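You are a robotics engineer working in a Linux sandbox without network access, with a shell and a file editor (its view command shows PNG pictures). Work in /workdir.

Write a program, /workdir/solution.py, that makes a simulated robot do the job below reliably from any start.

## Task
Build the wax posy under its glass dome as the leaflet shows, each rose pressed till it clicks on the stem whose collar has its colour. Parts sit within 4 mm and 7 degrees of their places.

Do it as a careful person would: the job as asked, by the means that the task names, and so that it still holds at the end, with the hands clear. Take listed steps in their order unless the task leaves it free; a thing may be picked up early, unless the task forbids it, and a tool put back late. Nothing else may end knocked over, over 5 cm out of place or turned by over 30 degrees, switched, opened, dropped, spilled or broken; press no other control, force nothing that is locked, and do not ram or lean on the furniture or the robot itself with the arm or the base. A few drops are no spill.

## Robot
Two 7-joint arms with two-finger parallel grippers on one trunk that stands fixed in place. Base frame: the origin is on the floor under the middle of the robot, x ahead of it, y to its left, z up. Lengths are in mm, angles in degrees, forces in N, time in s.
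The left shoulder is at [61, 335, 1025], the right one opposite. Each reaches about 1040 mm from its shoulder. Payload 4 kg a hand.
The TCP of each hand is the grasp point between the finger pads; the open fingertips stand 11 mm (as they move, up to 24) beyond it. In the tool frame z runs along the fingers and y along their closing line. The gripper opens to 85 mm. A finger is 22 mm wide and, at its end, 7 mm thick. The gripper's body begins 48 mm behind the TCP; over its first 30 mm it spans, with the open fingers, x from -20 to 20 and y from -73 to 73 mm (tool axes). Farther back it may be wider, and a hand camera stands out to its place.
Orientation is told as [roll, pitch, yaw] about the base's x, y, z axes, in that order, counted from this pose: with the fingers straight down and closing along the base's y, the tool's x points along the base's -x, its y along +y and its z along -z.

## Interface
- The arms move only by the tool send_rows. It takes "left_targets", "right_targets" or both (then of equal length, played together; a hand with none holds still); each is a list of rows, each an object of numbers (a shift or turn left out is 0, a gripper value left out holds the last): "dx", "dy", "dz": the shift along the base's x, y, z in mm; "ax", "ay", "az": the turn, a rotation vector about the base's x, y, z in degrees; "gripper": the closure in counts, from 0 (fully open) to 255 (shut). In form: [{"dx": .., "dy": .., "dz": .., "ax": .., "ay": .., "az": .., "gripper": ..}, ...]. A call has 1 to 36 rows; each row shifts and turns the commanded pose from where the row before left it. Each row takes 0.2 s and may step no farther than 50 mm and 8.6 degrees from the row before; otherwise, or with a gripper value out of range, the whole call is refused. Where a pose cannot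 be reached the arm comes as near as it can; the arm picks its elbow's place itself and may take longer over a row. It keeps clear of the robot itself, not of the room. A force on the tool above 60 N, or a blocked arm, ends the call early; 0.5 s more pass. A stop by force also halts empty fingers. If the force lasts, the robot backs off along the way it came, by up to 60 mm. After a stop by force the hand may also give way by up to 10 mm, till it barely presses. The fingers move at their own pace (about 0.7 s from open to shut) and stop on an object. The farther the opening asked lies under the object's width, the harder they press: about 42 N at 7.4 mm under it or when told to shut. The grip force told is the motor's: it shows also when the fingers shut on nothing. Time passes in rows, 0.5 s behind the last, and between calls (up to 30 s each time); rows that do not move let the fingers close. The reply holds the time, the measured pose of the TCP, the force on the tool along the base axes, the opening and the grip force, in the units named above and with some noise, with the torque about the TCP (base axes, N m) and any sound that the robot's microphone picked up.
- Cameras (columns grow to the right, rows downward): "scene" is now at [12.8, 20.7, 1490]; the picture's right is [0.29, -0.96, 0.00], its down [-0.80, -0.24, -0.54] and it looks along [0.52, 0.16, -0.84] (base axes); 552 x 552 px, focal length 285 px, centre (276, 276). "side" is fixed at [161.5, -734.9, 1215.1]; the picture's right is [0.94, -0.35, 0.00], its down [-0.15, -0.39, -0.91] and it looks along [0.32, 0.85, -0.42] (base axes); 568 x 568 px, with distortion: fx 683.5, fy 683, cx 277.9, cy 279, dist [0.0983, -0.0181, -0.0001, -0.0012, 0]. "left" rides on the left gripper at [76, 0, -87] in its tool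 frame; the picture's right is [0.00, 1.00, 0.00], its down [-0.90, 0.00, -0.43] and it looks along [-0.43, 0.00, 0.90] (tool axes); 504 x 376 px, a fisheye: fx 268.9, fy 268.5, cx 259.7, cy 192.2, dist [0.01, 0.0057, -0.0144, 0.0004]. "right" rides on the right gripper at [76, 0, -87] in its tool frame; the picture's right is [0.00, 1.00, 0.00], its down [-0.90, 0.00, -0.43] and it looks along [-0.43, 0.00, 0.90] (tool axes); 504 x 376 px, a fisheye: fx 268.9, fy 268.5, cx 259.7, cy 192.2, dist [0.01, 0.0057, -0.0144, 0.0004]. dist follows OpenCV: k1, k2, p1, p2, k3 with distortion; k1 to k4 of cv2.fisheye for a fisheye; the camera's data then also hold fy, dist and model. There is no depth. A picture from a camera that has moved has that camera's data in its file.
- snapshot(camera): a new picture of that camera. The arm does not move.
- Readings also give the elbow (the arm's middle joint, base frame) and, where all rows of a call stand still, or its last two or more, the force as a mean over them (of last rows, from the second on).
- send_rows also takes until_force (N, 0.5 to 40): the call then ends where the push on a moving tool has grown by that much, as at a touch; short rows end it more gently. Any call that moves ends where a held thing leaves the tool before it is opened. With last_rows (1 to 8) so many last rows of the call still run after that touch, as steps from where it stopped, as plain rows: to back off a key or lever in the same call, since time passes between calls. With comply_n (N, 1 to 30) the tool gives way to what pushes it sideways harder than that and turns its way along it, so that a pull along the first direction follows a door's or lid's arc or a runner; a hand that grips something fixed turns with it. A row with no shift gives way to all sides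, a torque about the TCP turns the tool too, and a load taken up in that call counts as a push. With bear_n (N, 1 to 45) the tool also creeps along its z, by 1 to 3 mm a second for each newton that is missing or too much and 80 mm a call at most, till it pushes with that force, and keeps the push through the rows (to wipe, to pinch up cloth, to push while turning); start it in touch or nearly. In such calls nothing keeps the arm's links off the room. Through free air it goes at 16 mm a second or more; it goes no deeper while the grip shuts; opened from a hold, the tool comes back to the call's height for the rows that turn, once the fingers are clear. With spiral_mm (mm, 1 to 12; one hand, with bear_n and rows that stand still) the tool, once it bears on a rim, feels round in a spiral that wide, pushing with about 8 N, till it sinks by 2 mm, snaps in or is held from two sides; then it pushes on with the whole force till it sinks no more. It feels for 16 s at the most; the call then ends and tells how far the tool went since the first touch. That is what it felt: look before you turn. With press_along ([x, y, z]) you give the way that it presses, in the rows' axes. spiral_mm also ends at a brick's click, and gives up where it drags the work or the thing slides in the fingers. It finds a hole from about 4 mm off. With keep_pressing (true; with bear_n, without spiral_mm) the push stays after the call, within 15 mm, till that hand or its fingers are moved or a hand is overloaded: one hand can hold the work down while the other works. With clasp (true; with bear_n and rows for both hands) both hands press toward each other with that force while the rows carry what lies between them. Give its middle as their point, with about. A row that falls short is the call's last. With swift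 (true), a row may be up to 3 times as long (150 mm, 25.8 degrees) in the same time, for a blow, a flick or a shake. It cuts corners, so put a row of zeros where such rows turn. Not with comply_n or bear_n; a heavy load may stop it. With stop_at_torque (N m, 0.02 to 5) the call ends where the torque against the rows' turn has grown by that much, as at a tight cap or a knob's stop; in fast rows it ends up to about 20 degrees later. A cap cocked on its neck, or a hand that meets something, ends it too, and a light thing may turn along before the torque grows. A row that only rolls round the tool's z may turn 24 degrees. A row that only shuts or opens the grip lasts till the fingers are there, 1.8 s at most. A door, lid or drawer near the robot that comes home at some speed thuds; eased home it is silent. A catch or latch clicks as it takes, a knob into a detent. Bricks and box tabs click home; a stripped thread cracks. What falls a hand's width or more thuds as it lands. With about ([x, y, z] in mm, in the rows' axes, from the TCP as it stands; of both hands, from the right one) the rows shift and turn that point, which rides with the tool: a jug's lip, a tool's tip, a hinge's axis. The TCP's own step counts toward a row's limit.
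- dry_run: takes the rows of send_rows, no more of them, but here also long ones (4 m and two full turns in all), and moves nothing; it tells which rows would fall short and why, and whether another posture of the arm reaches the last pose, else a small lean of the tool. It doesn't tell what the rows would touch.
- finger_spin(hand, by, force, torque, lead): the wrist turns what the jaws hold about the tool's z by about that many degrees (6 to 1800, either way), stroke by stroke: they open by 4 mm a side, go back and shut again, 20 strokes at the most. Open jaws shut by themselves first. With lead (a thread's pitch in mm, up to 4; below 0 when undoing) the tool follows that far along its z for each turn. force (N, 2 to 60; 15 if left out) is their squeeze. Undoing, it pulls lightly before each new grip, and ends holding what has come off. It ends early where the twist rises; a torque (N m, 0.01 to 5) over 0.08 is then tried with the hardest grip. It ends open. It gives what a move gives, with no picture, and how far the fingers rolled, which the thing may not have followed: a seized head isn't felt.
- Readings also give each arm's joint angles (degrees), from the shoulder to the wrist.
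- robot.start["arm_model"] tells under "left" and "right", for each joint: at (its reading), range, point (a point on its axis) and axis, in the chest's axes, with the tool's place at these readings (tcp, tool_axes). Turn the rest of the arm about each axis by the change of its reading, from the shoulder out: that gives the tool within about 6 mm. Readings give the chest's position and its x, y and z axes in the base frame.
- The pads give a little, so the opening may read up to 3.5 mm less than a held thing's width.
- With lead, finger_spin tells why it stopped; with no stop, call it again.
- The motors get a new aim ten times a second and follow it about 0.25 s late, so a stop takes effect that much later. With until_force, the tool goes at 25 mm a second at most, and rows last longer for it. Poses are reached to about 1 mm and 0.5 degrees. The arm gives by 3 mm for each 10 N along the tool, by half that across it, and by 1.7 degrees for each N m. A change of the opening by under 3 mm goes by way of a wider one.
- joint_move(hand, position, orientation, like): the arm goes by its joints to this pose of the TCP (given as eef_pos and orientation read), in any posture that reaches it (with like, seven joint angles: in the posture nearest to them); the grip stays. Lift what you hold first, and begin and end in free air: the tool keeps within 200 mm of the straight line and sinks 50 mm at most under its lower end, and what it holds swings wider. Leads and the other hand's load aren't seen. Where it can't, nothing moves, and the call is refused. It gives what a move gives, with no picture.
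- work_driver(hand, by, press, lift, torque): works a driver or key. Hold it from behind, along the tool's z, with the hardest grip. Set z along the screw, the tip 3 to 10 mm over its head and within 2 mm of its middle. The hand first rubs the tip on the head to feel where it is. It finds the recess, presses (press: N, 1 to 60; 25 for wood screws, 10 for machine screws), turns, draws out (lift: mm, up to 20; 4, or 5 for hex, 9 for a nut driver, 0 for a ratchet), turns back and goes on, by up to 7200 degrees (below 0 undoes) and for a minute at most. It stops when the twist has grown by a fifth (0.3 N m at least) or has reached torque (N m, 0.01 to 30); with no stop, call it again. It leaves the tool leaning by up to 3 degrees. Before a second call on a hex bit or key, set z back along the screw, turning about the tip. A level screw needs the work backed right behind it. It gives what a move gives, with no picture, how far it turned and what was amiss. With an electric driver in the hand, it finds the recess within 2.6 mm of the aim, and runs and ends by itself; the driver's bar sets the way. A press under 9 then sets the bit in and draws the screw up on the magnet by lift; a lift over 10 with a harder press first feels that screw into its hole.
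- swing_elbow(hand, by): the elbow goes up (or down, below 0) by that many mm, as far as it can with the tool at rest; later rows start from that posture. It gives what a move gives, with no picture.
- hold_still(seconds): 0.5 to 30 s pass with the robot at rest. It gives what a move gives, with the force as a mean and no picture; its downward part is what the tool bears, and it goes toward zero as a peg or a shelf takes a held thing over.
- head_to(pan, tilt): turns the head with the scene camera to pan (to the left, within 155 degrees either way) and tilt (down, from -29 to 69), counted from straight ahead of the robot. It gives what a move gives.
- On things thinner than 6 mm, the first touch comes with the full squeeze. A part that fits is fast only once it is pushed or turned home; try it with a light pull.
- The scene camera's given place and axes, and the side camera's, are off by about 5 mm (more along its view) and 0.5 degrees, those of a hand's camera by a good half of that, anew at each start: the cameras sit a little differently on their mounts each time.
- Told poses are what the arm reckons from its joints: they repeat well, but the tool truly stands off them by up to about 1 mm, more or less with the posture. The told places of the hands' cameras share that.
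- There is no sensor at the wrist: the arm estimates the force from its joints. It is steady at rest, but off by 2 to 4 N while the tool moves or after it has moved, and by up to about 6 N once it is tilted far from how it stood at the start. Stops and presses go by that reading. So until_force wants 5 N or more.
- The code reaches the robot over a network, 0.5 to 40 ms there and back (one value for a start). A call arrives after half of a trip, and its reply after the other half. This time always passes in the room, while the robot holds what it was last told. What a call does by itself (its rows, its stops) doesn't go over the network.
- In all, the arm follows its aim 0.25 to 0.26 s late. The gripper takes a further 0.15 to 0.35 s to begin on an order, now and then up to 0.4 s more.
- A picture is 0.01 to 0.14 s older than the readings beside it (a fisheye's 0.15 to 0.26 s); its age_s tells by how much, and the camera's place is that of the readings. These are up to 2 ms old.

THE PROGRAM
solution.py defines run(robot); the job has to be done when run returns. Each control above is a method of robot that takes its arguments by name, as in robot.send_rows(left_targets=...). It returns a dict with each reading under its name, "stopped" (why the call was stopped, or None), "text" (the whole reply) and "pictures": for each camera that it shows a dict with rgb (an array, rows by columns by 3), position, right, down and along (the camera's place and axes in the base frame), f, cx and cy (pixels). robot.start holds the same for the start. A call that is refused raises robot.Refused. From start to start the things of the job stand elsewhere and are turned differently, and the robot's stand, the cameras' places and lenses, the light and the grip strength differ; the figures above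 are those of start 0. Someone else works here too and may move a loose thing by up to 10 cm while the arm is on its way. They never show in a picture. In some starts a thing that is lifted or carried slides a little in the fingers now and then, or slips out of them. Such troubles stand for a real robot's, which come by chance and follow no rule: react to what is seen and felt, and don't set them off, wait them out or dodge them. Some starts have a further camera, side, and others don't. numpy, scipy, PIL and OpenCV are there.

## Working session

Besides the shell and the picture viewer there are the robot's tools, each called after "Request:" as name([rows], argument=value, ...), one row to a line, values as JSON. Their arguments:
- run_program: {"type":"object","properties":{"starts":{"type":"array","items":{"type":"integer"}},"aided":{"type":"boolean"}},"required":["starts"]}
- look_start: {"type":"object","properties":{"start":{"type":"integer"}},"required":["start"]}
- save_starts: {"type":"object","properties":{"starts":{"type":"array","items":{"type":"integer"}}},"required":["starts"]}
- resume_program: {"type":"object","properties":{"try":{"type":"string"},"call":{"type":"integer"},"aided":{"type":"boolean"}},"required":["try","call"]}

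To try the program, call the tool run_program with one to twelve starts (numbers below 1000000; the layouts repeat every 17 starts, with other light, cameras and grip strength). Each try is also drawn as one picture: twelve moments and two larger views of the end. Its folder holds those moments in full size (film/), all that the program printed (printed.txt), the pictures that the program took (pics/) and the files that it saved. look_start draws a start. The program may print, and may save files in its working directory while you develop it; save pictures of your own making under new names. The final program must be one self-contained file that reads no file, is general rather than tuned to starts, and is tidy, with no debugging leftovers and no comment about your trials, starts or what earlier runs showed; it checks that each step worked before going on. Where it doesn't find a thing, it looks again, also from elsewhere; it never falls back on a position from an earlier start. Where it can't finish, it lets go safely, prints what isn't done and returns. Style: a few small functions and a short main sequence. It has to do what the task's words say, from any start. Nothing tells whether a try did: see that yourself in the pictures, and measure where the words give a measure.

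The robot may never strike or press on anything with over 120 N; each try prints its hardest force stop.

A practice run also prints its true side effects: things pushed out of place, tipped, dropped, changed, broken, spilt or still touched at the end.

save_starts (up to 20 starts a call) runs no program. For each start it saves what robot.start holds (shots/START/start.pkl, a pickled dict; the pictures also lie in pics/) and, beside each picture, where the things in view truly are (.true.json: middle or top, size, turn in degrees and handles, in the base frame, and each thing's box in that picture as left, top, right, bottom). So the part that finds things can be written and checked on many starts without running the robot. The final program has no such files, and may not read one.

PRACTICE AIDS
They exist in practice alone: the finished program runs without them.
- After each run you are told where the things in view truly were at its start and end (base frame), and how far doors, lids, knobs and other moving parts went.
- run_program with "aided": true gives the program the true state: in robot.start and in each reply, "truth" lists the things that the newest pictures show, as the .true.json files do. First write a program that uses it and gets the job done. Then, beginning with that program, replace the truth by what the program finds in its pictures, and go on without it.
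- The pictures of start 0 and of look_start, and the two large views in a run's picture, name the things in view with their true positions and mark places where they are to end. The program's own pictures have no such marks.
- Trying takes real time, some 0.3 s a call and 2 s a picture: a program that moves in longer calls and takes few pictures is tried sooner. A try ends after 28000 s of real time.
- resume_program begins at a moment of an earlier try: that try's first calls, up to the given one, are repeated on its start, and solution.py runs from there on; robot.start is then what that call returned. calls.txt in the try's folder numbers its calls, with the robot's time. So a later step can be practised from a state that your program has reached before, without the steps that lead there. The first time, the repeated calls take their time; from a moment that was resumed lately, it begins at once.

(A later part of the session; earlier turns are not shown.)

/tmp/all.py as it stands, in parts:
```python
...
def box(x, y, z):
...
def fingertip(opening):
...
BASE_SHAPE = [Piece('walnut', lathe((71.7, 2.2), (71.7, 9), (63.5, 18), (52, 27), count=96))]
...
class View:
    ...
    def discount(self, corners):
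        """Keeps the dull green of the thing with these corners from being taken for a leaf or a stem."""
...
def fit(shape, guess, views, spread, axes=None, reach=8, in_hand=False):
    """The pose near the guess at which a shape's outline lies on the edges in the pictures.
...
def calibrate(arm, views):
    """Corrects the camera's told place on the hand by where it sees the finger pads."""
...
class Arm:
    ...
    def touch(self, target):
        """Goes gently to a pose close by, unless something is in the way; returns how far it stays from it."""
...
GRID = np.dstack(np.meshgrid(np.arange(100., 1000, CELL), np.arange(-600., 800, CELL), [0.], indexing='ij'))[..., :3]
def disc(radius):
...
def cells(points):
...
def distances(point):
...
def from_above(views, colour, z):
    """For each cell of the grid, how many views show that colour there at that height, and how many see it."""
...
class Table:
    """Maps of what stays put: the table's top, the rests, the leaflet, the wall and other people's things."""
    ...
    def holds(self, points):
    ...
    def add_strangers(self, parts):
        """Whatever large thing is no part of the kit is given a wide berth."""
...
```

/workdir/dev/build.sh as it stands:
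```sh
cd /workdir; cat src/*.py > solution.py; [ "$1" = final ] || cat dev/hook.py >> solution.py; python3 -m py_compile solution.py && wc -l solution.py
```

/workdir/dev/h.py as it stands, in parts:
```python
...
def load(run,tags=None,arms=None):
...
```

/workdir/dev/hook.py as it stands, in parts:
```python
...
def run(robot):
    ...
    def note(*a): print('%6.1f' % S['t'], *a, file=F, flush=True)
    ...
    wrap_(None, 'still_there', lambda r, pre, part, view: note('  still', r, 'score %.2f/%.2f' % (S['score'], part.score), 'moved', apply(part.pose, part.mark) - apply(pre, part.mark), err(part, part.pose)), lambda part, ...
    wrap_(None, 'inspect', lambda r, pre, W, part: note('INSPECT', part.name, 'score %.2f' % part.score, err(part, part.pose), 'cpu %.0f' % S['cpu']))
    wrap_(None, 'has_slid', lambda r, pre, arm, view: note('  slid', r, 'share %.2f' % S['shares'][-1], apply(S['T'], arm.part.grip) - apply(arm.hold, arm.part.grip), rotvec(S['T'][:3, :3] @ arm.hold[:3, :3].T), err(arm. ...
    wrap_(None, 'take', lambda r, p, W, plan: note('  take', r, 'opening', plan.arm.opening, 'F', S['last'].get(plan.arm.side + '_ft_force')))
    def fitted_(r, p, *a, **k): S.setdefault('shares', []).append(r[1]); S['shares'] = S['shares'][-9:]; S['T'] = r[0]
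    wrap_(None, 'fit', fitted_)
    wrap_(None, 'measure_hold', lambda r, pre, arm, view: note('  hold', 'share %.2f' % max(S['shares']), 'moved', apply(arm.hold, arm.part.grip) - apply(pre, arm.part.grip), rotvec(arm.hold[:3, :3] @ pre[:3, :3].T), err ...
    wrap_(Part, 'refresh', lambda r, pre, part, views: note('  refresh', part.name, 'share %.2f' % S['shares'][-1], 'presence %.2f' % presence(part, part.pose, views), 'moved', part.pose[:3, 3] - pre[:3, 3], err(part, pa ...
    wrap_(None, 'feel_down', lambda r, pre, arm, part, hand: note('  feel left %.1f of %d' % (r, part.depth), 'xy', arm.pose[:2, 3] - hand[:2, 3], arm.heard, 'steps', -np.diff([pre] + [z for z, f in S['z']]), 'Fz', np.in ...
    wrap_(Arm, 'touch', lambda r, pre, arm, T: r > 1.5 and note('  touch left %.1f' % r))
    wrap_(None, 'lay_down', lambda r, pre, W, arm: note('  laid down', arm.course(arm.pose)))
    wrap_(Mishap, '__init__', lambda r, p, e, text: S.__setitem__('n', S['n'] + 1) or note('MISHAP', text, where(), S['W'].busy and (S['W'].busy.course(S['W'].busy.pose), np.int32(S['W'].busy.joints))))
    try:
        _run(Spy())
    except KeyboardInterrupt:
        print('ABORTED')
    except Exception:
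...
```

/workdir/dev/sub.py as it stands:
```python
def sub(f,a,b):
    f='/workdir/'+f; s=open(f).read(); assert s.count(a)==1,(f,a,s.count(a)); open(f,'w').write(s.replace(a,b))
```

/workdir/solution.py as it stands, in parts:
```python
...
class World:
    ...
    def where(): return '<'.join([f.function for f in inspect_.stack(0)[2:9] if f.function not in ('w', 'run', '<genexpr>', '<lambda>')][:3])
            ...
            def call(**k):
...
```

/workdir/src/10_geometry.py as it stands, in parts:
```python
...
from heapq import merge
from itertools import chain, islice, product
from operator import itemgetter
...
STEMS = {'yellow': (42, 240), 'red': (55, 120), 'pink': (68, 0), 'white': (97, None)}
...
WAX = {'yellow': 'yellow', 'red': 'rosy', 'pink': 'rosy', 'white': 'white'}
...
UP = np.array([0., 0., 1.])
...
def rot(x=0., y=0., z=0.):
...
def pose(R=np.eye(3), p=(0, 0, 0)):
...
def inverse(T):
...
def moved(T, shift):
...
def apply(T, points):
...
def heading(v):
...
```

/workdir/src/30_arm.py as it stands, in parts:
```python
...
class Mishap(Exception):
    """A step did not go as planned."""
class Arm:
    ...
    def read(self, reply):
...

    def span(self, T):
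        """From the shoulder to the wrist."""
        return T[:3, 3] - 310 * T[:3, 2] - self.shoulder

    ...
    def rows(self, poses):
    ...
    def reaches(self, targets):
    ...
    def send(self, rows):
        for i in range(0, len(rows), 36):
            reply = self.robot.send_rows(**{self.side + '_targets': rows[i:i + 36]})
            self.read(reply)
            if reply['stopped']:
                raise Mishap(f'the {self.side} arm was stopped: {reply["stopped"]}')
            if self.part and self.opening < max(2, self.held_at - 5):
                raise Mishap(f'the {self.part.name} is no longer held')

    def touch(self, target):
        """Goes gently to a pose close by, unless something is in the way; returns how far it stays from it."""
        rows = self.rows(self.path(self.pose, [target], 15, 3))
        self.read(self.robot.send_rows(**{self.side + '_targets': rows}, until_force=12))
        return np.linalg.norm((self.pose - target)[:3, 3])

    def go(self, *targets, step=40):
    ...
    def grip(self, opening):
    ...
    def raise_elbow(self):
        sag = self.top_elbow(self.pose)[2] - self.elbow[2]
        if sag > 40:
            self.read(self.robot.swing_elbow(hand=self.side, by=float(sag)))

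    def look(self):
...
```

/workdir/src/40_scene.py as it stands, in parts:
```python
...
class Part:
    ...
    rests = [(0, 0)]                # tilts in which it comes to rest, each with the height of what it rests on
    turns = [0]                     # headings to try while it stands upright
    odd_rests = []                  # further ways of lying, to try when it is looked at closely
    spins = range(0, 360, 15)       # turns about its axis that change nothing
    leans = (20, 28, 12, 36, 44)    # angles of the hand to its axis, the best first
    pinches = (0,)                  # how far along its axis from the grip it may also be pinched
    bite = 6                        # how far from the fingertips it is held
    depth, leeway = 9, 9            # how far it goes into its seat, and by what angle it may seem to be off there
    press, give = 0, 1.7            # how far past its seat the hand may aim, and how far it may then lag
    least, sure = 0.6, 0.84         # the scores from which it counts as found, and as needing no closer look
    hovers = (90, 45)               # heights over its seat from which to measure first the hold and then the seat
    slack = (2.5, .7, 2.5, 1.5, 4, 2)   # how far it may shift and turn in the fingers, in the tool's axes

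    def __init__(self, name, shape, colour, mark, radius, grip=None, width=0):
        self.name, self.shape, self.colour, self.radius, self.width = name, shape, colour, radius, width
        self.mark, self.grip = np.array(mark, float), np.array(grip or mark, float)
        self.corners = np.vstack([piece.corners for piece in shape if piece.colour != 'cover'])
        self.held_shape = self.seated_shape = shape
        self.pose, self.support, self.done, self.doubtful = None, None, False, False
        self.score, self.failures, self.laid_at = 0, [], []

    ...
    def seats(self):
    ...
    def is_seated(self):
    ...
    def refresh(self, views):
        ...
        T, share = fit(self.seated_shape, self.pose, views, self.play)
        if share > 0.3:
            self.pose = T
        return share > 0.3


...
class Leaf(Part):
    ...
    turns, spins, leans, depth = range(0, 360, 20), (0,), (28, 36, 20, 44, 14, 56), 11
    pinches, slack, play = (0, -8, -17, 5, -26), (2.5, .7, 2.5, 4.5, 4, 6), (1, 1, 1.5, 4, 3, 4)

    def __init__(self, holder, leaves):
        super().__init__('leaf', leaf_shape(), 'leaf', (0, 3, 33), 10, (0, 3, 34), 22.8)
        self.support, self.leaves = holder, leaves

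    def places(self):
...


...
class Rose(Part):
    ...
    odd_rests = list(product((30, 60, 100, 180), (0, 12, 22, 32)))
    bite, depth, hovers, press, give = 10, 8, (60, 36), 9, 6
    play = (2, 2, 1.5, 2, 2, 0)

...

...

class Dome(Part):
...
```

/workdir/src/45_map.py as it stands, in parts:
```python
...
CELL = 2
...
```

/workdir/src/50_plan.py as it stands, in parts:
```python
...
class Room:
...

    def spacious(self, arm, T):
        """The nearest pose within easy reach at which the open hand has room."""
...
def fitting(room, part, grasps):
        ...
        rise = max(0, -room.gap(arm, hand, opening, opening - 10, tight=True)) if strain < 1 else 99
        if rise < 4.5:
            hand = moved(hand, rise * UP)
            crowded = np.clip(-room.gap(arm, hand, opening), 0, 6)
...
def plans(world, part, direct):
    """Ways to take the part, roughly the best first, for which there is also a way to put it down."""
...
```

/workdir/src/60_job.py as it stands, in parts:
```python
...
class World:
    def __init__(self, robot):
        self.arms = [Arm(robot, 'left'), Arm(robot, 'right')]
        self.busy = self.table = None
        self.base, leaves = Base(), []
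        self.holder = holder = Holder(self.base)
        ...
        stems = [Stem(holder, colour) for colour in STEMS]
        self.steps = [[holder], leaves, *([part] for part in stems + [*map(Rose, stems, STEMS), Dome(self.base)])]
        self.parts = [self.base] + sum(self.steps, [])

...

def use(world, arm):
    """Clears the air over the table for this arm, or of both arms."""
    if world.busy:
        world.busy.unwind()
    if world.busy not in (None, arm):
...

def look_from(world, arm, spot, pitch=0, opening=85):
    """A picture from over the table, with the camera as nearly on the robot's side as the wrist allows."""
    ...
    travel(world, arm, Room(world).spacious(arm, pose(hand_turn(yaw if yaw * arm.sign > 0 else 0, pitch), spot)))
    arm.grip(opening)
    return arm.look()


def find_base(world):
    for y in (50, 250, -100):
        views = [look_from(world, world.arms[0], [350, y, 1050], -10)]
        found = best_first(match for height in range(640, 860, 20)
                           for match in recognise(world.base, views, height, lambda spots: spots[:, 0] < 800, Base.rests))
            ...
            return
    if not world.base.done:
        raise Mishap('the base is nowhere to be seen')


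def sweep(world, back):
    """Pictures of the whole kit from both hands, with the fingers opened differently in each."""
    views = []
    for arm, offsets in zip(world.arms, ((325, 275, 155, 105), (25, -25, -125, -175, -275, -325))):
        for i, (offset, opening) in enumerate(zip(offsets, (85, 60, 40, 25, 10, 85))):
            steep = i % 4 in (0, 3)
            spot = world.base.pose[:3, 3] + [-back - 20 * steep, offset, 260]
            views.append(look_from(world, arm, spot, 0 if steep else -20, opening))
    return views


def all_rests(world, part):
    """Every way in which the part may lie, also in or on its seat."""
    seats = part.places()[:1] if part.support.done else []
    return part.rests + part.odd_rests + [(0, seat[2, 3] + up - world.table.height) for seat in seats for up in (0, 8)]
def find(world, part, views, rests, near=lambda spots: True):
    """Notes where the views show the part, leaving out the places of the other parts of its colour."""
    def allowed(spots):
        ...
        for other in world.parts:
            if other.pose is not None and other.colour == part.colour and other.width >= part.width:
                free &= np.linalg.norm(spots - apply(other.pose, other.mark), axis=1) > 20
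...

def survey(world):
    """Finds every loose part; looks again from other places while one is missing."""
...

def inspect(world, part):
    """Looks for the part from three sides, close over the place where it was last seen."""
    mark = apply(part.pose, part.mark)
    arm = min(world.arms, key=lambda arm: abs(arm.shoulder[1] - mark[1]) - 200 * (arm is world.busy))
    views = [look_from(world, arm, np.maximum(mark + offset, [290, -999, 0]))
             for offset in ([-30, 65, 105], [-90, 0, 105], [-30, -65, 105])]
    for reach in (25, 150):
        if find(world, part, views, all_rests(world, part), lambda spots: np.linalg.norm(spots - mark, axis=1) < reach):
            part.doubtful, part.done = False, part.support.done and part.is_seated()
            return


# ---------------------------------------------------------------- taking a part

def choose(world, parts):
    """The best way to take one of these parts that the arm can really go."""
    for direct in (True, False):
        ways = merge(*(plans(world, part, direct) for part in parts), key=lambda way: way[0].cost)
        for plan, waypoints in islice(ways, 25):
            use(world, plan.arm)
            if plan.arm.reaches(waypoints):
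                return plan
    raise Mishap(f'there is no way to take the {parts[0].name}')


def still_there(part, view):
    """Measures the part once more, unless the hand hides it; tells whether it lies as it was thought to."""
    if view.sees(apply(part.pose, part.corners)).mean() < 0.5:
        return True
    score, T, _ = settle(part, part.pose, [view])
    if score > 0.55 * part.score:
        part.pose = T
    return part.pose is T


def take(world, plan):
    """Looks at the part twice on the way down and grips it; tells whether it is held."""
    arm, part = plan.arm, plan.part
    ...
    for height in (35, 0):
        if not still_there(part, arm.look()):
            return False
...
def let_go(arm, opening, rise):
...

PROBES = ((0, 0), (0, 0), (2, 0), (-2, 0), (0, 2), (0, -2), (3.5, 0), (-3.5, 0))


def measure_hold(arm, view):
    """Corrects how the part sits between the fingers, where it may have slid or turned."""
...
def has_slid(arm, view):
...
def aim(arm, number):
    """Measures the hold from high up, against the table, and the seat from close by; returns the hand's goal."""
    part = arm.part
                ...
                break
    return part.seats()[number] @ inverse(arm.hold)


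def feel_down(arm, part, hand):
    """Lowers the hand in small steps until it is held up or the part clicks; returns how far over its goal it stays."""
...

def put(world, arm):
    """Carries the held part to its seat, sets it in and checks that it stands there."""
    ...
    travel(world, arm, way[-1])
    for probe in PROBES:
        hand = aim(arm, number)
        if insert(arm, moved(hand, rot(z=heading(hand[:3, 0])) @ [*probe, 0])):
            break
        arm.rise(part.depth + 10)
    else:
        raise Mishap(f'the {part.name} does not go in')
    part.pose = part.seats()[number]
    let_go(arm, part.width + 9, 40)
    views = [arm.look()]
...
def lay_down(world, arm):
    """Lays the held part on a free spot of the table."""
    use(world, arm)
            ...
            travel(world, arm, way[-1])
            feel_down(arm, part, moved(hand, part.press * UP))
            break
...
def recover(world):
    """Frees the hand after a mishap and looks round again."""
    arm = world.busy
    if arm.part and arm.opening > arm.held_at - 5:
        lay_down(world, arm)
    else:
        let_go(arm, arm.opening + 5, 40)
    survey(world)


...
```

```bash
cd /workdir; ls; cat dev/h.py | head -60; cat dev/w.py dev/t22.py dev/cases.py; cat dev/sum.sh; ls tries 2>/dev/null | tail -30
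```

```text
__pycache__
dev
pics
runs
shots
solution.py
src
start0
truth.txt
"offline harness: loads src/*.py (without the main part) and logged pictures"
import glob,pickle,sys,time,types,os
os.chdir('/workdir'); sys.path.insert(0,'/workdir/dev')
_src=''.join(open(f).read() for f in sorted(glob.glob('/workdir/src/*.py')))
open('/tmp/all.py','w').write(_src)
exec(compile(_src,'/tmp/all.py','exec'))
from geo import save,gam,scatter
np.set_printoptions(suppress=True,linewidth=200,precision=2)
class FakeArm:
    def __init__(s,side): s.side=side; s.mount=np.eye(4); s.table_colour=None; s.sign=1 if side=='left' else -1; s.shoulder=np.array([61.,335*s.sign,1025]); s.held=None
def load(run,tags=None,arms=None):
    L=pickle.load(open(f'/workdir/runs/{run}/log.pkl','rb')); arms=arms or {s:FakeArm(s) for s in ('left','right')}; V=[]
    for i,l in enumerate(L):
        if 'pic' not in l: continue
        A=arms[l['cam']]
        if 'read' in l:
            r=l['read']; s=l['cam']; A.pose=pose(Rotation.from_euler('xyz',r[s+'_orientation'],degrees=True).as_matrix()@FINGERS_DOWN,r[s+'_eef_pos']); A.opening=r[s+'_opening']
        else: A.pose=l['pose']; A.opening=l['opening']
        if tags and l['tag'] not in tags and A.table_colour is not None: continue
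        v=View(A,l['pic']); v.tag=l['tag']; v.truth=l.get('truth') or []; v.i=i; v.run=run; v.log=l
        if not tags or l['tag'] in tags: V.append(v)
    return V
SURVEYS=[f'011_start{i}' for i in range(9)]+[f'012_start{i}' for i in (9,10,11,12,13,14,15,16,20,27)]
def truths(V):
    "all things seen in any of the views"
    out=[]
    for v in V:
        for t in v.truth:
            if not any(t['name']==o['name'] and np.linalg.norm(np.subtract(t['centre'],o['centre']))<8 for o in out): out.append(t)
    return out
def draw(view,items,half=60,S=5,centre=None,g=0.7,edges=True):
    "items: (shape, world pose); zoomed crop with outline points (red) and found edges (cyan)"
    if centre is None:
        sh,T=items[0]; sh=sh(view) if callable(sh) else sh; centre=apply(T,np.vstack([p.corners for p in sh])).mean(0)
    u,v=view.pixels(centre).round().astype(int); x0,y0=u-half,v-half
    im=cv2.warpAffine(gam(view.rgb,g),np.array([[S,0,-x0*S+(S-1)/2],[0,S,-y0*S+(S-1)/2]],float),(int(2*half*S),int(2*half*S)),flags=cv2.INTER_CUBIC)
    for sh,T in items:
        for piece,pts,nrm in outline(view,sh(view) if callable(sh) else sh,T):
            colour=piece.colour
            px=view.pixels(apply(T,pts)); off,w=find_edges(view,colour,px,nrm,3)
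            for p,n,o,k in zip(px,nrm,off,w):
                q=(p-[x0,y0])*S+(S-1)/2; cv2.circle(im,tuple((q*16).astype(int)),16,(255,0,0),-1,cv2.LINE_AA,4)
                if k>0 and edges: q=q+o*n*S; cv2.circle(im,tuple((q*16).astype(int)),14,(0,255,255),-1,cv2.LINE_AA,4)
    return np.ascontiguousarray(im[::-1,::-1])
def text(im,t): cv2.putText(im,str(t),(5,16),0,0.5,(255,255,0)); return im
PAINT=dict(table=(40,60,160),white=(255,255,255),green=(0,110,0),leaf=(80,255,80),yellow=(255,255,0),wood=(230,170,110),walnut=(120,60,20),pink=(255,120,200),red=(255,0,0))
def paint(v):
    im=np.zeros(v.rgb.shape,np.uint8)
    for k,c in PAINT.items(): im[v.masks[k]>0]=c
    return np.ascontiguousarray(im[::-1,::-1])
def six(T): return np.r_[T[:3,3],rotvec(T[:3,:3])]
def tune(make,x0,cases,sd,rounds=4,reach=8,verbose=True):
    "make(x)->shape; cases: dicts(views,guess,spread,in_hand); finds the dimensions x that fit all cases"
    x=np.array(x0,float); x0=x.copy(); sd=np.broadcast_to(np.array(sd,float),x.shape)+1e-5; n=len(x)
    def dist(view,corners,T,px):
        P=view.pixels(apply(T,corners)); o=cv2.convexHull(P.astype(np.float32),returnPoints=False)[:,0]; P=P[np.r_[o,o[0]]]
        d=np.diff(P,axis=0); ok=np.linalg.norm(d,axis=1)>1e-6; N=unit(d[:,::-1]*[1,-1])[ok]; return (px@N.T-(P[:-1][ok]*N).sum(1)).max(1)
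    for it in range(rounds):
        H=np.diag(sd**-2); g=-(x-x0)/sd**2; allr=[]; qs=[]
        for c in cases:
# rebuilds the World of a run as it was just before look number i (or after the last look, with i=None)
exec(open('/workdir/dev/t10.py').read().split("def world_of")[0])
def rebuild(run,i,busy=None):
    L=log(run); W=World(FR()); last=max(k for k in range(i+1) if 'sweep' in L[k]['tag']); first=last
    while 'sweep' in L[first-1]['tag']: first-=1
    first=max(first,last-9); f='/tmp/tab_%s_%d.pkl'%(run,last)
    nxt=L[min(i+1,len(L)-1)]
    for p,T,d in zip(W.parts,nxt['poses'],nxt['done']): p.pose=T; p.done=d; p.score=0.8
    if not os.path.exists(f):
        t=Table([view(run,k) for k in range(first,last+1)],W.base.pose)
        ref=next((l['poses'] for l in L[last+1:] if 'sweep' not in l['tag']),nxt['poses'])
        t.add_strangers([types.SimpleNamespace(pose=T,corners=p.corners) for p,T in zip(W.parts,ref)]); pickle.dump(t.__dict__,open(f,'wb'))
    W.table=Table.__new__(Table); W.table.__dict__=pickle.load(open(f,'rb'))
    W.busy=W.arms[L[i]['cam']=='right']; W.busy.pose=L[i]['pose']; W.busy.opening=L[i]['opening']
    return W
def dumped(path):
    import gzip; d=pickle.load(gzip.open('/workdir/runs/'+path,'rb')); W=World(FR()); W.table=Table.__new__(Table); W.table.__dict__=d['table']
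    for p,T,done in zip(W.parts,d['poses'],d['done']): p.pose=T; p.done=done; p.score=0.8
    for a,T,j in zip(W.arms,d['arms'],d['joints']): a.pose=T; a.joints=j
    W.busy=W.arms[d['busy']]; return W
def why(W,p,direct,n=5):
    room=Room(W,p); t0=time.time()
    G=sorted(direct_grasps(p,p.pose) if direct else rough_grasps(p),key=itemgetter(0))
    F=sorted(fitting(W,room,p,G),key=itemgetter(0))
    R=[(hand,o,a) for c,hand,o in G for a in W.arms if a.strain(hand)<1]
    print(p.name,'direct' if direct else 'rough',len(G),'reach',len(R),'fit',len(F),'best gap %.1f'%max([-99]+[room.gap(a,h,o,min(o-7,p.width)) for h,o,a in R]),'%.1fs'%(time.time()-t0))
    for cost,arm,hand,o in F[:n]:
        hold=inverse(hand)@p.pose; t0=time.time()
        goals=[g for *_,g in seatings(room,arm,p,hold,hand)] if direct else list(islice(lay_downs(W,room,arm,p,hold,hand),2))
        there,s=room.route(arm,arm.pose,moved(hand,70*UP),o)
        on=[room.route(arm,hand,moved(g,45*UP),p.width,apply(hold,p.corners)) for g in goals[:2]]
        print('   ',arm.side,'%.1f'%cost,arm.course(hand).round(),'there z %.0f s %.2f'%(there[-2][2,3],s),'goals',len(goals),['z %.0f s %.2f'%(w[-2][2,3],s) for w,s in on],'%.1fs'%(time.time()-t0))
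def relief_pic(W,centre,half=50,size=300,without=None):
    i,j=cells(np.asarray(centre,float)); R=np.pad(Room(W,without).relief,half,mode='edge')[i:i+2*half,j:j+2*half]
    return np.ascontiguousarray(cv2.resize(cv2.applyColorMap(np.uint8(np.clip((R-740)*4,0,255)),cv2.COLORMAP_JET)[::-1,::-1,::-1],(size,size),interpolation=cv2.INTER_NEAREST))
exec(open('/workdir/dev/cases.py').read())
def chainplan(W,p,n=4):
    for k in range(n):
        t0=time.time(); got=None
        for direct in (True,False):
            got=next(plans(W,p,direct),None)
            if got: break
        if not got: print('  none'); return
        pl,way=got; hold=inverse(pl.hand)@p.pose; T=way[-1]@hold
        print('  ',pl.arm.side,'direct' if direct else 'rough','%.1f'%pl.cost,pl.arm.course(pl.hand).round(),'open %.0f'%pl.opening,'->',pl.arm.course(way[-1]).round(),'tilt %.0f y.z %.2f'%(angle(T[:3,2],UP),T[2,1]),'%.1fs'%(time.time()-t0),flush=True)
        if direct: return
        W.busy=pl.arm; pl.arm.pose=moved(way[-1],70*UP)
        tilt=87 if 'stem' in p.name else 73 if T[2,1]<0 else -115
        p.pose=p.resting(tilt,heading(T[:3,2])-90 if 'stem' in p.name else heading(T[:3,0]),apply(T,p.mark),W.table.height)
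if __name__=='__main__':
    W=dumped('017_start7/choose11.pkl'); print('stem7'); chainplan(W,W.parts[6])
    for name,W,p in cases(): print(name); chainplan(W,p)
exec(open('/workdir/dev/w.py').read())
exec('def world_of'+open('/workdir/dev/t10.py').read().split("def world_of")[1].split("if __name__")[0])
def cases():
    for name,xy in (('3',(810,-286)),('4',(648,-267)),('6',(509,-108)),('7',(514,-75)),('8',(618,-95)),('9',(651,-100)),('9',(657,-46)),('9',(623,-220)),('13',(515,-128))):
        if name=='4': W=world_of(4); h=W.parts[1]; h.pose=h.seats()[0]; h.done=True
        else: W=dumped('016_start%s/choose2.pkl'%name)
        if name=='7':
            for q,T in zip(W.parts[2:5],log('016_start7')[12]['poses'][2:5]): q.pose=T
        yield name,W,min(W.parts[2:5],key=lambda p:np.linalg.norm(apply(p.pose,p.mark)[:2]-xy))
    W=rebuild('015_start0',84); p=W.parts[6]; p.pose=log('015_start0')[86]['poses'][6]; yield 'stem',W,p
    W=rebuild('015_start5',70); yield 'back',W,[q for q in W.parts[2:5] if not q.done][0]
#!/bin/sh
# dev/sum.sh run... : only what is out of the ordinary
for r in "$@"; do echo "== $r"; python3 - $r <<'P'
import sys,re
out=[]; 
for l in open('/workdir/runs/%s/trace.txt'%sys.argv[1]):
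    l=re.sub(r' +',' ',l.strip()).replace('[ ','[').replace('array','').replace('true tilt','tt').replace(', dtype=int32','')
    m=re.search(r'feel left (\S+) of (\d+)',l)
    odd=any(k in l for k in('MISHAP','ROUGH','take False','still False','slid True','REFUSED','joint_move','Traceback','Error')) or 'None' in l and 'reply' not in l and 'at' not in l.split()
    if m and (float(m[1])>int(m[2])-4.5 and 'snap' not in l or m[2]=='8' and 'snap' not in l): odd=True
    if odd: out.append(l[:150])
print('\n'.join(out))
P
done
```

```bash
cd /workdir; ls runs | tr '\n' ' '; ls runs/020_start3; cat dev/t10.py | head -30; cat > dev/moves.py <<'E'
import pickle,glob,numpy as np
for f in sorted(glob.glob('/workdir/runs/0[12]*/log.pkl')):
    run=f.split('/')[-2]
    if int(run[:3])<13: continue
    try: L=pickle.load(open(f,'rb'))
    except Exception as e: print(run,e); continue
    B=[(l.get('t',0),t['centre'],t['yaw']) for l in L for t in (l.get('truth') or []) if t['name']=='walnut base']
    if not B: print(run,'no truth'); continue
    d=[np.linalg.norm(np.subtract(b[1],B[0][1])) for b in B]
    # first holder displacement before being taken
    H=[(l.get('t',0),t['centre'],t['yaw']) for l in L for t in (l.get('truth') or []) if t['name']=='green stem holder']
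    hs=[]; 
    for h in H:
        if h[1][2]<760 and (not hs or np.linalg.norm(np.subtract(h[1],hs[-1][1]))>8): hs.append(h)
    print(run,'base moved %.1f'%max(d),'yaw',B[0][2],B[-1][2],'holder',[(round(t),c[:2],y) for t,c,y in hs])
E
python3 dev/moves.py
```

```text
002_start1 003_start1 004_start1 005_start1 006_start1 007_start1 007_start18 007_start35 008_start1 008_start18 008_start35 008_start52 008_start69 008_start86 009_start1 009_start35 009_start52 010_start1 010_start35 010_start52 011_start0 011_start1 011_start2 011_start3 011_start4 011_start5 011_start6 011_start7 011_start8 012_start10 012_start11 012_start12 012_start13 012_start14 012_start15 012_start16 012_start20 012_start27 012_start9 013_start0 013_start12 013_start14 013_start3 014_start0 014_start12 014_start14 014_start5 015_start0 015_start12 015_start14 015_start5 016_start13 016_start3 016_start4 016_start6 016_start7 016_start8 016_start9 017_start3 017_start4 017_start7 017_start8 018_start3 018_start6 018_start7 018_start9 019_start7 020_start1 020_start13 020_start2 020_start3 020_start7 020_start8 calls.txt
choose1.pkl
choose10.pkl
choose11.pkl
choose12.pkl
choose13.pkl
choose14.pkl
choose15.pkl
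choose2.pkl
choose3.pkl
choose4.pkl
choose5.pkl
choose6.pkl
choose7.pkl
choose8.pkl
choose9.pkl
film
film.png
log.pkl
pics
printed.txt
solution.py
trace.txt
# offline: plans for every part of every surveyed layout (perception from the stored survey)
exec(open('/workdir/dev/t4.py').read().split("if __name__")[0])
class FR:
    Refused=Exception
    start={k:v for s,g in (('left',1),('right',-1)) for k,v in {s+'_orientation':[0,0,90*g],s+'_eef_pos':[390,510*g,1000],s+'_opening':85,s+'_joint angles':[0]*6+[120],s+'_elbow':[0,0,1400]}.items()}
def world_of(a):
    f='/tmp/w%s.pkl'%a; W=World(FR())
    if not os.path.exists(f):
        V=load(SURVEYS[int(a)]); tr=truths(V); V=[v for v in V if v.tag=='survey']
        for A in {v.arm for v in V}: calibrate(A,[v for v in V if v.arm is A])
        W.base.pose=pose(p=np.array([t for t in tr if t['name']=='walnut base'][0]['centre'])-13*UP); W.table=Table(V,W.base.pose)
        for p in W.parts[1:]: find(W,p,V,p.rests)
        W.table.add_strangers(W.parts)
        for p in W.parts[1:]:
            if p.pose is not None:
                e=min(np.linalg.norm(centre(p,p.pose)-t['centre']) for t in tr if t['name']==NAMES[p.name])
                if e>6: print(a,'OFF',p.name,round(e))
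        pickle.dump((W.table.__dict__,[p.pose for p in W.parts]),open(f,'wb'))
    d,P=pickle.load(open(f,'rb')); W.table=Table.__new__(Table); W.table.__dict__=d
    for p,T in zip(W.parts,P): p.pose=T
    return W
if __name__=='__main__':
  for a in sys.argv[1:]:
    W=world_of(a); out=[]; t0=time.time()
    for parts in W.steps:
        while not all(p.done for p in parts):
            loose=[p for p in parts if not p.done]
            if any(p.pose is None for p in loose): out.append('MISSING '+loose[0].name); p=loose[0]; p.pose=p.seats()[0]; p.done=True; continue
            for direct in (True,False):
                r=next(merge(*(plans(W,p,direct) for p in loose),key=lambda w:w[0].cost),None)
013_start0 base moved 0.0 yaw -90.0 -90.0 holder [(13, [296.0, 169.0], -112.0)]
013_start12 base moved 0.0 yaw -90.0 -90.0 holder [(18, [343.0, 192.0], -85.0)]
013_start14 base moved 0.0 yaw -90.0 -90.0 holder [(12, [441.0, 55.0], 170.0)]
013_start3 base moved 0.0 yaw -90.0 -90.0 holder [(12, [446.0, 239.0], 47.0)]
014_start0 base moved 0.0 yaw -90.0 -90.0 holder [(13, [296.0, 169.0], -112.0)]
014_start12 base moved 0.0 yaw -90.0 -90.0 holder [(18, [343.0, 192.0], -85.0), (93, [327.0, 281.0], -87.0)]
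014_start14 base moved 0.0 yaw -90.0 -90.0 holder [(14, [441.0, 55.0], 170.0)]
014_start5 base moved 0.0 yaw -90.0 -90.0 holder [(14, [323.0, 362.0], 96.0)]
015_start0 base moved 0.0 yaw -90.0 -90.0 holder [(13, [296.0, 169.0], -112.0)]
015_start12 base moved 0.0 yaw -90.0 -90.0 holder [(18, [343.0, 192.0], -85.0), (181, [310.0, 142.0], -87.0)]
015_start14 base moved 0.0 yaw -90.0 -90.0 holder [(15, [441.0, 55.0], 170.0), (81, [474.0, 100.0], 170.0)]
015_start5 base moved 0.0 yaw -90.0 -90.0 holder [(13, [323.0, 362.0], 96.0)]
016_start13 base moved 0.0 yaw -90.0 -90.0 holder [(13, [297.0, 162.0], 55.0)]
016_start3 base moved 0.0 yaw -90.0 -90.0 holder [(13, [446.0, 239.0], 47.0)]
016_start4 base moved 0.0 yaw -90.0 -90.0 holder [(12, [372.0, 193.0], -99.0)]
016_start6 base moved 0.0 yaw -90.0 -90.0 holder [(15, [329.0, 318.0], 56.0)]
016_start7 base moved 0.0 yaw -90.0 -90.0 holder [(13, [343.0, 327.0], 86.0)]
016_start8 base moved 0.0 yaw -90.0 -90.0 holder [(19, [361.0, 39.0], -2.0)]
016_start9 base moved 0.0 yaw -90.0 -90.0 holder [(14, [400.0, 186.0], 69.0)]
017_start3 base moved 0.0 yaw -90.0 -90.0 holder [(19, [446.0, 239.0], 47.0)]
017_start4 base moved 0.0 yaw -90.0 -90.0 holder [(18, [372.0, 193.0], -99.0)]
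017_start7 base moved 0.0 yaw -90.0 -90.0 holder [(19, [343.0, 327.0], 86.0)]
017_start8 base moved 1.4 yaw -90.0 -90.0 holder [(24, [361.0, 39.0], -2.0)]
018_start3 base moved 0.0 yaw -90.0 -90.0 holder [(17, [446.0, 239.0], 47.0)]
018_start6 base moved 0.0 yaw -90.0 -90.0 holder [(17, [329.0, 318.0], 56.0)]
018_start7 base moved 0.0 yaw -90.0 -90.0 holder [(19, [343.0, 327.0], 86.0)]
018_start9 base moved 0.0 yaw -90.0 -90.0 holder [(19, [400.0, 186.0], 69.0)]
020_start1 base moved 0.0 yaw -90.0 -90.0 holder [(17, [309.0, 73.0], 164.0)]
020_start13 base moved 0.0 yaw -90.0 -90.0 holder [(17, [297.0, 162.0], 55.0)]
020_start2 base moved 0.0 yaw -90.0 -90.0 holder [(23, [419.0, 199.0], -180.0)]
020_start3 base moved 0.0 yaw -90.0 -90.0 holder [(18, [446.0, 239.0], 47.0)]
020_start7 base moved 0.0 yaw -90.0 -90.0 holder [(18, [343.0, 327.0], 86.0)]
020_start8 base moved 0.0 yaw -90.0 -90.0 holder [(23, [361.0, 39.0], -2.0), (118, [350.0, 89.0], -3.0)]
```

```bash
cd /workdir; cp -r src /tmp/src_before21; cat > /tmp/e1.py <<'E'
exec(open('/workdir/dev/sub.py').read())
# ---- arm
sub('src/30_arm.py','''    def span(self, T):''','''    def holds(self):
        return self.part is not None and self.opening > max(2, self.held_at - 5)

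    def span(self, T):''')
sub('src/30_arm.py','''            if self.part and self.opening < max(2, self.held_at - 5):''','''            if self.part and not self.holds():''')
# ---- parts
sub('src/40_scene.py','''    press, give = 0, 1.7            # how far past its seat the hand may aim, and how far it may then lag
''','''    clicks = False                  # whether it has to be pressed till it clicks
    probes = ((0, 0, 0), (0, 0, 0), (2, 0, 0), (-2, 0, 0), (0, 2, 0), (0, -2, 0), (3.5, 0, 0), (-3.5, 0, 0))
''')
sub('src/40_scene.py','''        self.mark, self.grip = np.array(mark, float), np.array(grip or mark, float)
''','''        self.mark, self.grip, self.wax = np.array(mark, float), np.array(grip or mark, float), WAX.get(colour, colour)
''')
sub('src/40_scene.py','''        if share > 0.3:
            self.pose = T
        return share > 0.3
''','''        if share > 0.3 and abs(T[2, 3] - self.pose[2, 3]) < 4:
            self.pose = T
        return self.pose is T
''')
sub('src/40_scene.py','''(1, 1, 1.5, 4, 3, 4)

''','''(1, 1, 1.5, 4, 3, 4)
    probes = ((0, 0, 0), (0, 0, 0), (0, 0, 4), (0, 0, -4), (1.5, 0, 0), (-1.5, 0, 0), (0, 1.5, 0), (0, -1.5, 0))

''')
sub('src/40_scene.py','''    bite, depth, hovers, press, give = 10, 8, (60, 36), 9, 6
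''','''    bite, depth, hovers, clicks = 10, 8, (60, 36), True
''')
# ---- planner
sub('src/50_plan.py','''    def spacious(self, arm, T):''','''    def catches(self, T, opening):
        """Whether fingers that shut at this pose would catch something else."""
        between = box((-9, 0, 9), np.linspace(-opening / 2, opening / 2, 15), fingertip(opening) - np.array([8, 20, 32]))
        between = apply(T, between)
        return (between[:, 2] < self.relief[cells(between)]).any()

    def spacious(self, arm, T):''')
sub('src/50_plan.py','''        if rise < 4.5:
''','''        if rise < 4.5 and not room.catches(moved(hand, rise * UP), opening):
''')
# ---- job
sub('src/60_job.py','''        self.busy = self.table = None
''','''        self.busy = self.table = self.lost_at = None
''')
sub('src/60_job.py','''        self.steps = [[holder], leaves, *([part] for part in stems + [*map(Rose, stems, STEMS), Dome(self.base)])]
''','''        self.steps = [[holder], leaves, stems, *([rose] for rose in map(Rose, stems, STEMS)), [Dome(self.base)]]
''')
sub('src/60_job.py','''def look_from(world''','''def picture(world, arm):
    view = arm.look()
    if world.holder.done:
        view.discount(apply(world.holder.pose, world.holder.corners))
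    return view


def look_from(world''')
sub('src/60_job.py','''    arm.grip(opening)
    return arm.look()
''','''    arm.grip(opening)
    return picture(world, arm)
''')
sub('src/60_job.py','''            return
    if not world.base.done:
        raise Mishap('the base is nowhere to be seen')
''','''            return
    raise Mishap('the base is nowhere to be seen')


def follow_base(world, views):
    """Measures the base by its rim; if it has been moved, so has all that stands on it."""
    before = world.base.pose
    shown, seen = from_above(views, 'walnut', before[2, 3] + 12)
    rim = cv2.filter2D(np.float32(shown / (seen + 0.5)), -1, np.float32(disc(70) - np.pad(disc(54), 8)))
    T = pose(p=GRID[np.unravel_index((rim * (distances(before[:3, 3]) < 150)).argmax(), rim.shape)] + before[2, 3] * UP)
    for reach in (16, 8):
        T = fit(BASE_SHAPE, T, views, [9, 9, 9 * (not world.holder.done), 0, 0, 0], reach=reach)[0]
    if not world.holder.done or np.linalg.norm(T - before) > 4:
        for part in world.parts:
            if part.done:
                part.pose = moved(part.pose, (T - before)[:3, 3])
''')
sub('src/60_job.py','''other.colour == part.colour and''','''other.wax == part.wax and''')
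s=open('/workdir/src/60_job.py').read()
a=s.index('def survey(world):'); b=s.index('# ---------------------------------------------------------------- taking a part')
s=s[:a]+'''def inspect(world, part):
    """Looks for the part from close by: where it was last seen, where a hand lost something, and on the holder."""
    marks = [None if part.pose is None else apply(part.pose, part.mark), world.lost_at, world.base.pose[:3, 3] + 40 * UP]
    for mark in (mark for mark in marks if mark is not None):
        arm = min(world.arms, key=lambda arm: abs(arm.shoulder[1] - mark[1]) - 200 * (arm is world.busy))
        views = [look_from(world, arm, np.maximum(mark + offset, [290, -999, 0]))
                 for offset in ([-30, 65, 105], [-90, 0, 105], [-30, -65, 105])]
        for reach in (25, 150) if mark is marks[0] else (150,):
            if find(world, part, views, all_rests(world, part), lambda spots: np.linalg.norm(spots - mark, axis=1) < reach):
                part.doubtful, part.done = False, part.support.done and part.is_seated()
                return


def survey(world):
    """Finds every loose part, the widest first; looks again from other places while one is missing."""
    views = []
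    for back in (50, 130, 10):
        loose = sorted((part for part in world.parts if not part.done), key=lambda part: -part.width)
        views += sweep(world, back)
        if world.table is None:
            for arm in world.arms:
                calibrate(arm, [view for view in views if view.arm is arm])
        follow_base(world, views)
        world.table = Table(views, world.base.pose)
        for part in loose:
            part.pose = None
        for part in loose:
            find(world, part, views, part.rests) or find(world, part, views, all_rests(world, part))
        world.table.add_strangers(world.parts)
        for part in loose:
            if world.lost_at is not None and (part.pose is None or part.doubtful):
                inspect(world, part)
        if all(part.pose is not None for part in loose):
            return


'''+s[b:]
a=s.index('def choose(world, parts):'); b=s.index('def still_there')
s=s[:a]+'''def choose(world, parts):
    """The best way that the arm can really go to take the first of these parts or its like, or else another."""
    first = [part for part in parts if part.name == parts[0].name]
    others = parts[len(first):]
    for group, direct, limit in ((first, True, 99), (first, False, 12), (others, True, 99), (parts, False, 99)):
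        ways = merge(*(plans(world, part, direct) for part in group), key=lambda way: way[0].cost)
        for plan, waypoints in islice(takewhile(lambda way: way[0].cost < limit, ways), 25):
            use(world, plan.arm)
            if plan.arm.reaches(waypoints):
                return plan
    raise Mishap(f'there is no way to take the {parts[0].name}')


'''+s[b:]
a=s.index('def feel_down'); b=s.index('def put(world')
s=s[:a]+'''def feel_down(arm, hand, past=-0.5, lag=1.7):
    """Lowers the hand in small steps until it is held up or something clicks; returns how far over its goal it stays."""
    arm.heard, level = '', arm.pose[2, 3]
    while hand[2, 3] - past < arm.pose[2, 3] < level + lag and 'snap' not in arm.heard:
        arm.send([{'dz': -2.5}])
        level -= 2.5
    reached = arm.pose[2, 3]
    arm.send([{'dz': 0.8 * max(0, reached - level)}])
    return reached - hand[2, 3]


def click(arm, hand):
    """Presses a rose on. One that sits on its stem without a click is let settle and pressed again."""
    for _ in range(2):
        if not -1.5 < feel_down(arm, hand, 2.5, 6) < 3.5 or 'snap' in arm.heard:
            break
        arm.grip(arm.part.width + 9)
        arm.go(moved(hand, 2 * UP))
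        arm.grip(0)
    else:
        feel_down(arm, hand, 2.5, 6)
    return 'snap' in arm.heard


def insert(arm, hand):
    """Tells whether the part went home."""
    part = arm.part
    arm.go(moved(hand, (part.depth + 9) * UP), moved(hand, (part.depth + 3) * UP), step=20)
    if part.clicks:
        return click(arm, hand)
    return feel_down(arm, hand) < part.depth - 4.5 and not (isinstance(part, Stem) and has_slid(arm, arm.look()))


'''+s[b:]
open('/workdir/src/60_job.py','w').write(s)
sub('src/10_geometry.py','islice, product','islice, product, takewhile')
sub('src/60_job.py','''still_there(part, arm.look())''','''still_there(part, picture(world, arm))''')
sub('src/60_job.py','''PROBES = ((0, 0), (0, 0), (2, 0), (-2, 0), (0, 2), (0, -2), (3.5, 0), (-3.5, 0))


''','')
sub('src/60_job.py','''returns the hand's goal."""''','''returns the seat."""''')
sub('src/60_job.py','''    return part.seats()[number] @ inverse(arm.hold)
''','''    return part.seats()[number]
''')
sub('src/60_job.py','''    for probe in PROBES:
        hand = aim(arm, number)
        if insert(arm, moved(hand, rot(z=heading(hand[:3, 0])) @ [*probe, 0])):
            break
''','''    for ahead, aside, twist in part.probes:
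        hand = aim(arm, number) @ pose(rot(z=twist)) @ inverse(arm.hold)
        if insert(arm, moved(hand, rot(z=heading(hand[:3, 0])) @ [ahead, aside, 0])):
            break
''')
sub('src/60_job.py','''feel_down(arm, part, moved(hand, part.press * UP))''','''feel_down(arm, hand)''')
sub('src/60_job.py','''    if arm.part and arm.opening > arm.held_at - 5:
        lay_down(world, arm)
    else:
        let_go(arm, arm.opening + 5, 40)
    survey(world)
''','''    if arm.holds():
        lay_down(world, arm)
    else:
        world.lost_at = np.r_[arm.pose[:2, 3], world.table.height + 30]
        let_go(arm, arm.opening + 5, 40)
    survey(world)
''')
sub('src/60_job.py','''            use(world, arm)
        survey(world)
''','''            use(world, arm)
        find_base(world)
        survey(world)
''')
sub('dev/hook.py',"lambda r, pre, arm, part, hand: note('  feel left %.1f of %d' % (r, part.depth)","lambda r, pre, arm, hand, *a: note('  feel left %.1f of %d' % (r, arm.part.depth)")
E
python3 /tmp/e1.py; sed -n '/^def recover/,$p' src/60_job.py
```

```text
def recover(world):
    """Frees the hand after a mishap and looks round again."""
    arm = world.busy
    if arm.holds():
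        lay_down(world, arm)
    else:
        world.lost_at = np.r_[arm.pose[:2, 3], world.table.height + 30]
        let_go(arm, arm.opening + 5, 40)
    survey(world)


def install_one(world, parts):
    for part in parts:
        if part.pose is not None and (part.doubtful or part.is_seated()):
            inspect(world, part)
        if part.done:
            return
    found = [part for part in parts if part.pose is not None]
    if not found:
        raise Mishap(f'the {parts[0].name} is not found')
    plan = choose(world, found)
    if take(world, plan):
        (put if plan.direct else lay_down)(world, plan.arm)
    else:
        plan.part.failures.append(plan.hand)


def install(world, parts):
    """Brings these parts to their seats, starting over after each mishap; tells whether all are there."""
    confused = False
    for _ in range(10 * len(parts)):
        try:
            if confused:
                recover(world)
            confused = False
            install_one(world, [part for part in parts if not part.done])
        except Mishap as mishap:
            print(f'Starting over, as {mishap}.')
            confused = True
        if all(part.done for part in parts):
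            return True
    return False


def run(robot):
    world = World(robot)
    try:
        for arm in (*world.arms, None):
            use(world, arm)
        find_base(world)
        survey(world)
        all(install(world, parts) for parts in world.steps)
        use(world, None)
    except Mishap as mishap:
        print(f'Giving up, as {mishap}.')
    missing = [part.name for part in world.parts[1:] if not part.done]
    print('Not done: ' + ', '.join(missing) if missing else 'The posy stands under its dome.')
```

```bash
cd /workdir; cat > /tmp/e2.py <<'E'
exec(open('/workdir/dev/sub.py').read())
sub('src/40_scene.py','''    clicks = False                  # whether it has to be pressed till it clicks''','''    needs_click = False''')
sub('src/40_scene.py','hovers, clicks =','hovers, needs_click =')
sub('src/60_job.py','if part.clicks:','if part.needs_click:')
sub('src/60_job.py','part.support.done and part.is_seated()\n','part.support.done and part.is_seated() and not part.needs_click\n')
sub('src/60_job.py','''    part.pose = part.seats()[number]
''','''    part.pose, part.needs_click = part.seats()[number], False
''')
sub('src/60_job.py','''            feel_down(arm, hand)
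            break
''','''            feel_down(arm, hand)
            break
    else:
        arm.touch(moved(arm.pose, (world.table.height - arm.pose[2, 3]) * UP))
''')
sub('src/60_job.py','''"""Lays the held part on a free spot of the table."""''','''"""Lays the held part on a free spot of the table or, if the arm reaches none, on whatever is below."""''')
s=open('/workdir/src/60_job.py').read()
a=s.index('def recover(world):')
s=s[:a]+'''def free_hand(world):
    arm = world.busy
    if arm and arm.holds():
        lay_down(world, arm)
    elif arm:
        world.lost_at = np.r_[arm.pose[:2, 3], world.table.height + 30] if arm.part else world.lost_at
        let_go(arm, arm.opening + 5, 40)


def install_one(world, parts):
    for part in parts:
        if part.pose is not None and (part.doubtful or part.is_seated()):
            inspect(world, part)
        if part.done:
            return
    found = [part for part in parts if part.pose is not None]
    if not found:
        raise Mishap(f'the {parts[0].name} is not found')
    plan = choose(world, found)
    if take(world, plan):
        (put if plan.direct else lay_down)(world, plan.arm)
    else:
        plan.part.failures.append(plan.hand)


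def install(world, parts):
    """Brings these parts to their seats, looking round again after each mishap; tells whether all are there."""
    for _ in range(12 * len(parts)):
        try:
            if world.confused:
                free_hand(world)
                survey(world)
            world.confused = False
            install_one(world, [part for part in parts if not part.done])
        except Mishap as mishap:
            print(f'Looking round again, as {mishap}.')
            world.confused = True
        if all(part.done for part in parts):
            return True
    return False


def withdraw(world):
    for _ in range(3):
        try:
            free_hand(world)
            return use(world, None)
        except Mishap as mishap:
            print(f'The hands are not clear yet, as {mishap}.')


def run(robot):
    world = World(robot)
    all(install(world, parts) for parts in world.steps)
    withdraw(world)
    missing = [part.name for part in world.parts[1:] if not part.done]
    print('Not done: ' + ', '.join(missing) if missing else 'The posy stands under its dome.')
'''
open('/workdir/src/60_job.py','w').write(s)
E
python3 /tmp/e2.py; grep -n "parking\|def use" -A0 src/*.py
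```

```text
src/30_arm.py:14:        self.parking = pose(hand_turn(90 * self.sign), [390, 550 * self.sign, 1000])
--
src/30_arm.py:105:        """If the wrist or the shoulder has flipped over, goes by the joints to the parking place."""
--
src/30_arm.py:110:                self.read(self.robot.joint_move(hand=self.side, position=list(self.parking[:3, 3]),
--
src/60_job.py:22:def use(world, arm):
--
src/60_job.py:27:        travel(world, world.busy, world.busy.parking)
```

```bash
cd /workdir; cat > /tmp/e3.py <<'E'
exec(open('/workdir/dev/sub.py').read())
sub('src/60_job.py','''        self.busy = self.table = self.lost_at = None
''','''        self.busy = self.table = self.lost_at = None
        self.confused = True
''')
sub('src/60_job.py','''def find_base(world):
''','''def find_base(world):
    for arm in (*world.arms, None):
        use(world, arm)
''')
sub('src/60_job.py','''    views = []
    for back in (50, 130, 10):
''','''    if not world.base.done:
        find_base(world)
    views = []
    for back in (50, 130, 10):
''')
sub('src/60_job.py','''            if world.lost_at is not None and (part.pose is None or part.doubtful):''','''            if part.pose is None and world.lost_at is not None:''')
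sub('src/30_arm.py','''    def holds(self):''','''    def call(self, control, **arguments):
        try:
            reply = control(**arguments)
        except self.robot.Refused as refusal:
            raise Mishap(f'a move was refused: {refusal}') from refusal
        self.read(reply)
        return reply

    def holds(self):''')
sub('src/30_arm.py','''            reply = self.robot.send_rows(**{self.side + '_targets': rows[i:i + 36]})
            self.read(reply)
''','''            reply = self.call(self.robot.send_rows, **{self.side + '_targets': rows[i:i + 36]})
''')
sub('src/30_arm.py','''        self.read(self.robot.send_rows(**{self.side + '_targets': rows}, until_force=12))
''','''        self.call(self.robot.send_rows, **{self.side + '_targets': rows[:36]}, until_force=12)
''')
sub('src/30_arm.py','''                self.read(self.robot.joint_move(hand=self.side, position=list(self.parking[:3, 3]),
                                                orientation=[0, 0, 90 * self.sign], like=[-28, 14, 0, 101, 0, 65, 118]))
            except self.robot.Refused:''','''                self.call(self.robot.joint_move, hand=self.side, position=list(self.parking[:3, 3]),
                          orientation=[0, 0, 90 * self.sign], like=[-28, 14, 0, 101, 0, 65, 118])
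            except Mishap:''')
sub('src/30_arm.py','''self.read(self.robot.swing_elbow(hand=self.side, by=float(sag)))''','''self.call(self.robot.swing_elbow, hand=self.side, by=float(sag))''')
E
python3 /tmp/e3.py; sh dev/build.sh; python3 -c "import solution"; 
cat > dev/relean.py <<'E'
def relean(W):
    "turns an old 21 degree leaflet relief into the present one"
    t=W.table
    if getattr(t,'new',0): return W
    R=t.relief; h=t.height; col=np.arange(R.shape[1])
    ramp=(R>h+150)&(R<h+299)
    ramp&=abs(np.gradient(R,axis=0)/CELL-1/np.tan(np.radians(21)))<0.2
    if ramp.sum()<100: return W
    P=GRID[ramp]; b=(R[ramp]-h)*np.tan(np.radians(21)); c=np.linalg.lstsq(np.c_[P[:,:2],np.ones(len(P))],b,rcond=None)[0]
    behind=GRID[...,:2]@c[:2]+c[2]+2
    behind=np.where(ramp.any(0)[None],behind,-1)
    t.relief=np.maximum(R,np.float32(h+np.clip(behind/np.tan(np.radians(12)),0,300))); t.new=1; return W
E
git diff --no-index /tmp/src_before21/45_map.py src/45_map.py | head; grep -n "behind = GRID" runs/020_start3/solution.py src/45_map.py
```

```text
1573 solution.py
runs/020_start3/solution.py:801:    behind = GRID[..., 0] - start - slope * GRID[..., 1] + 2
src/45_map.py:68:    behind = GRID[..., 0] - start - slope * GRID[..., 1] + 6bash: git: command not found
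```

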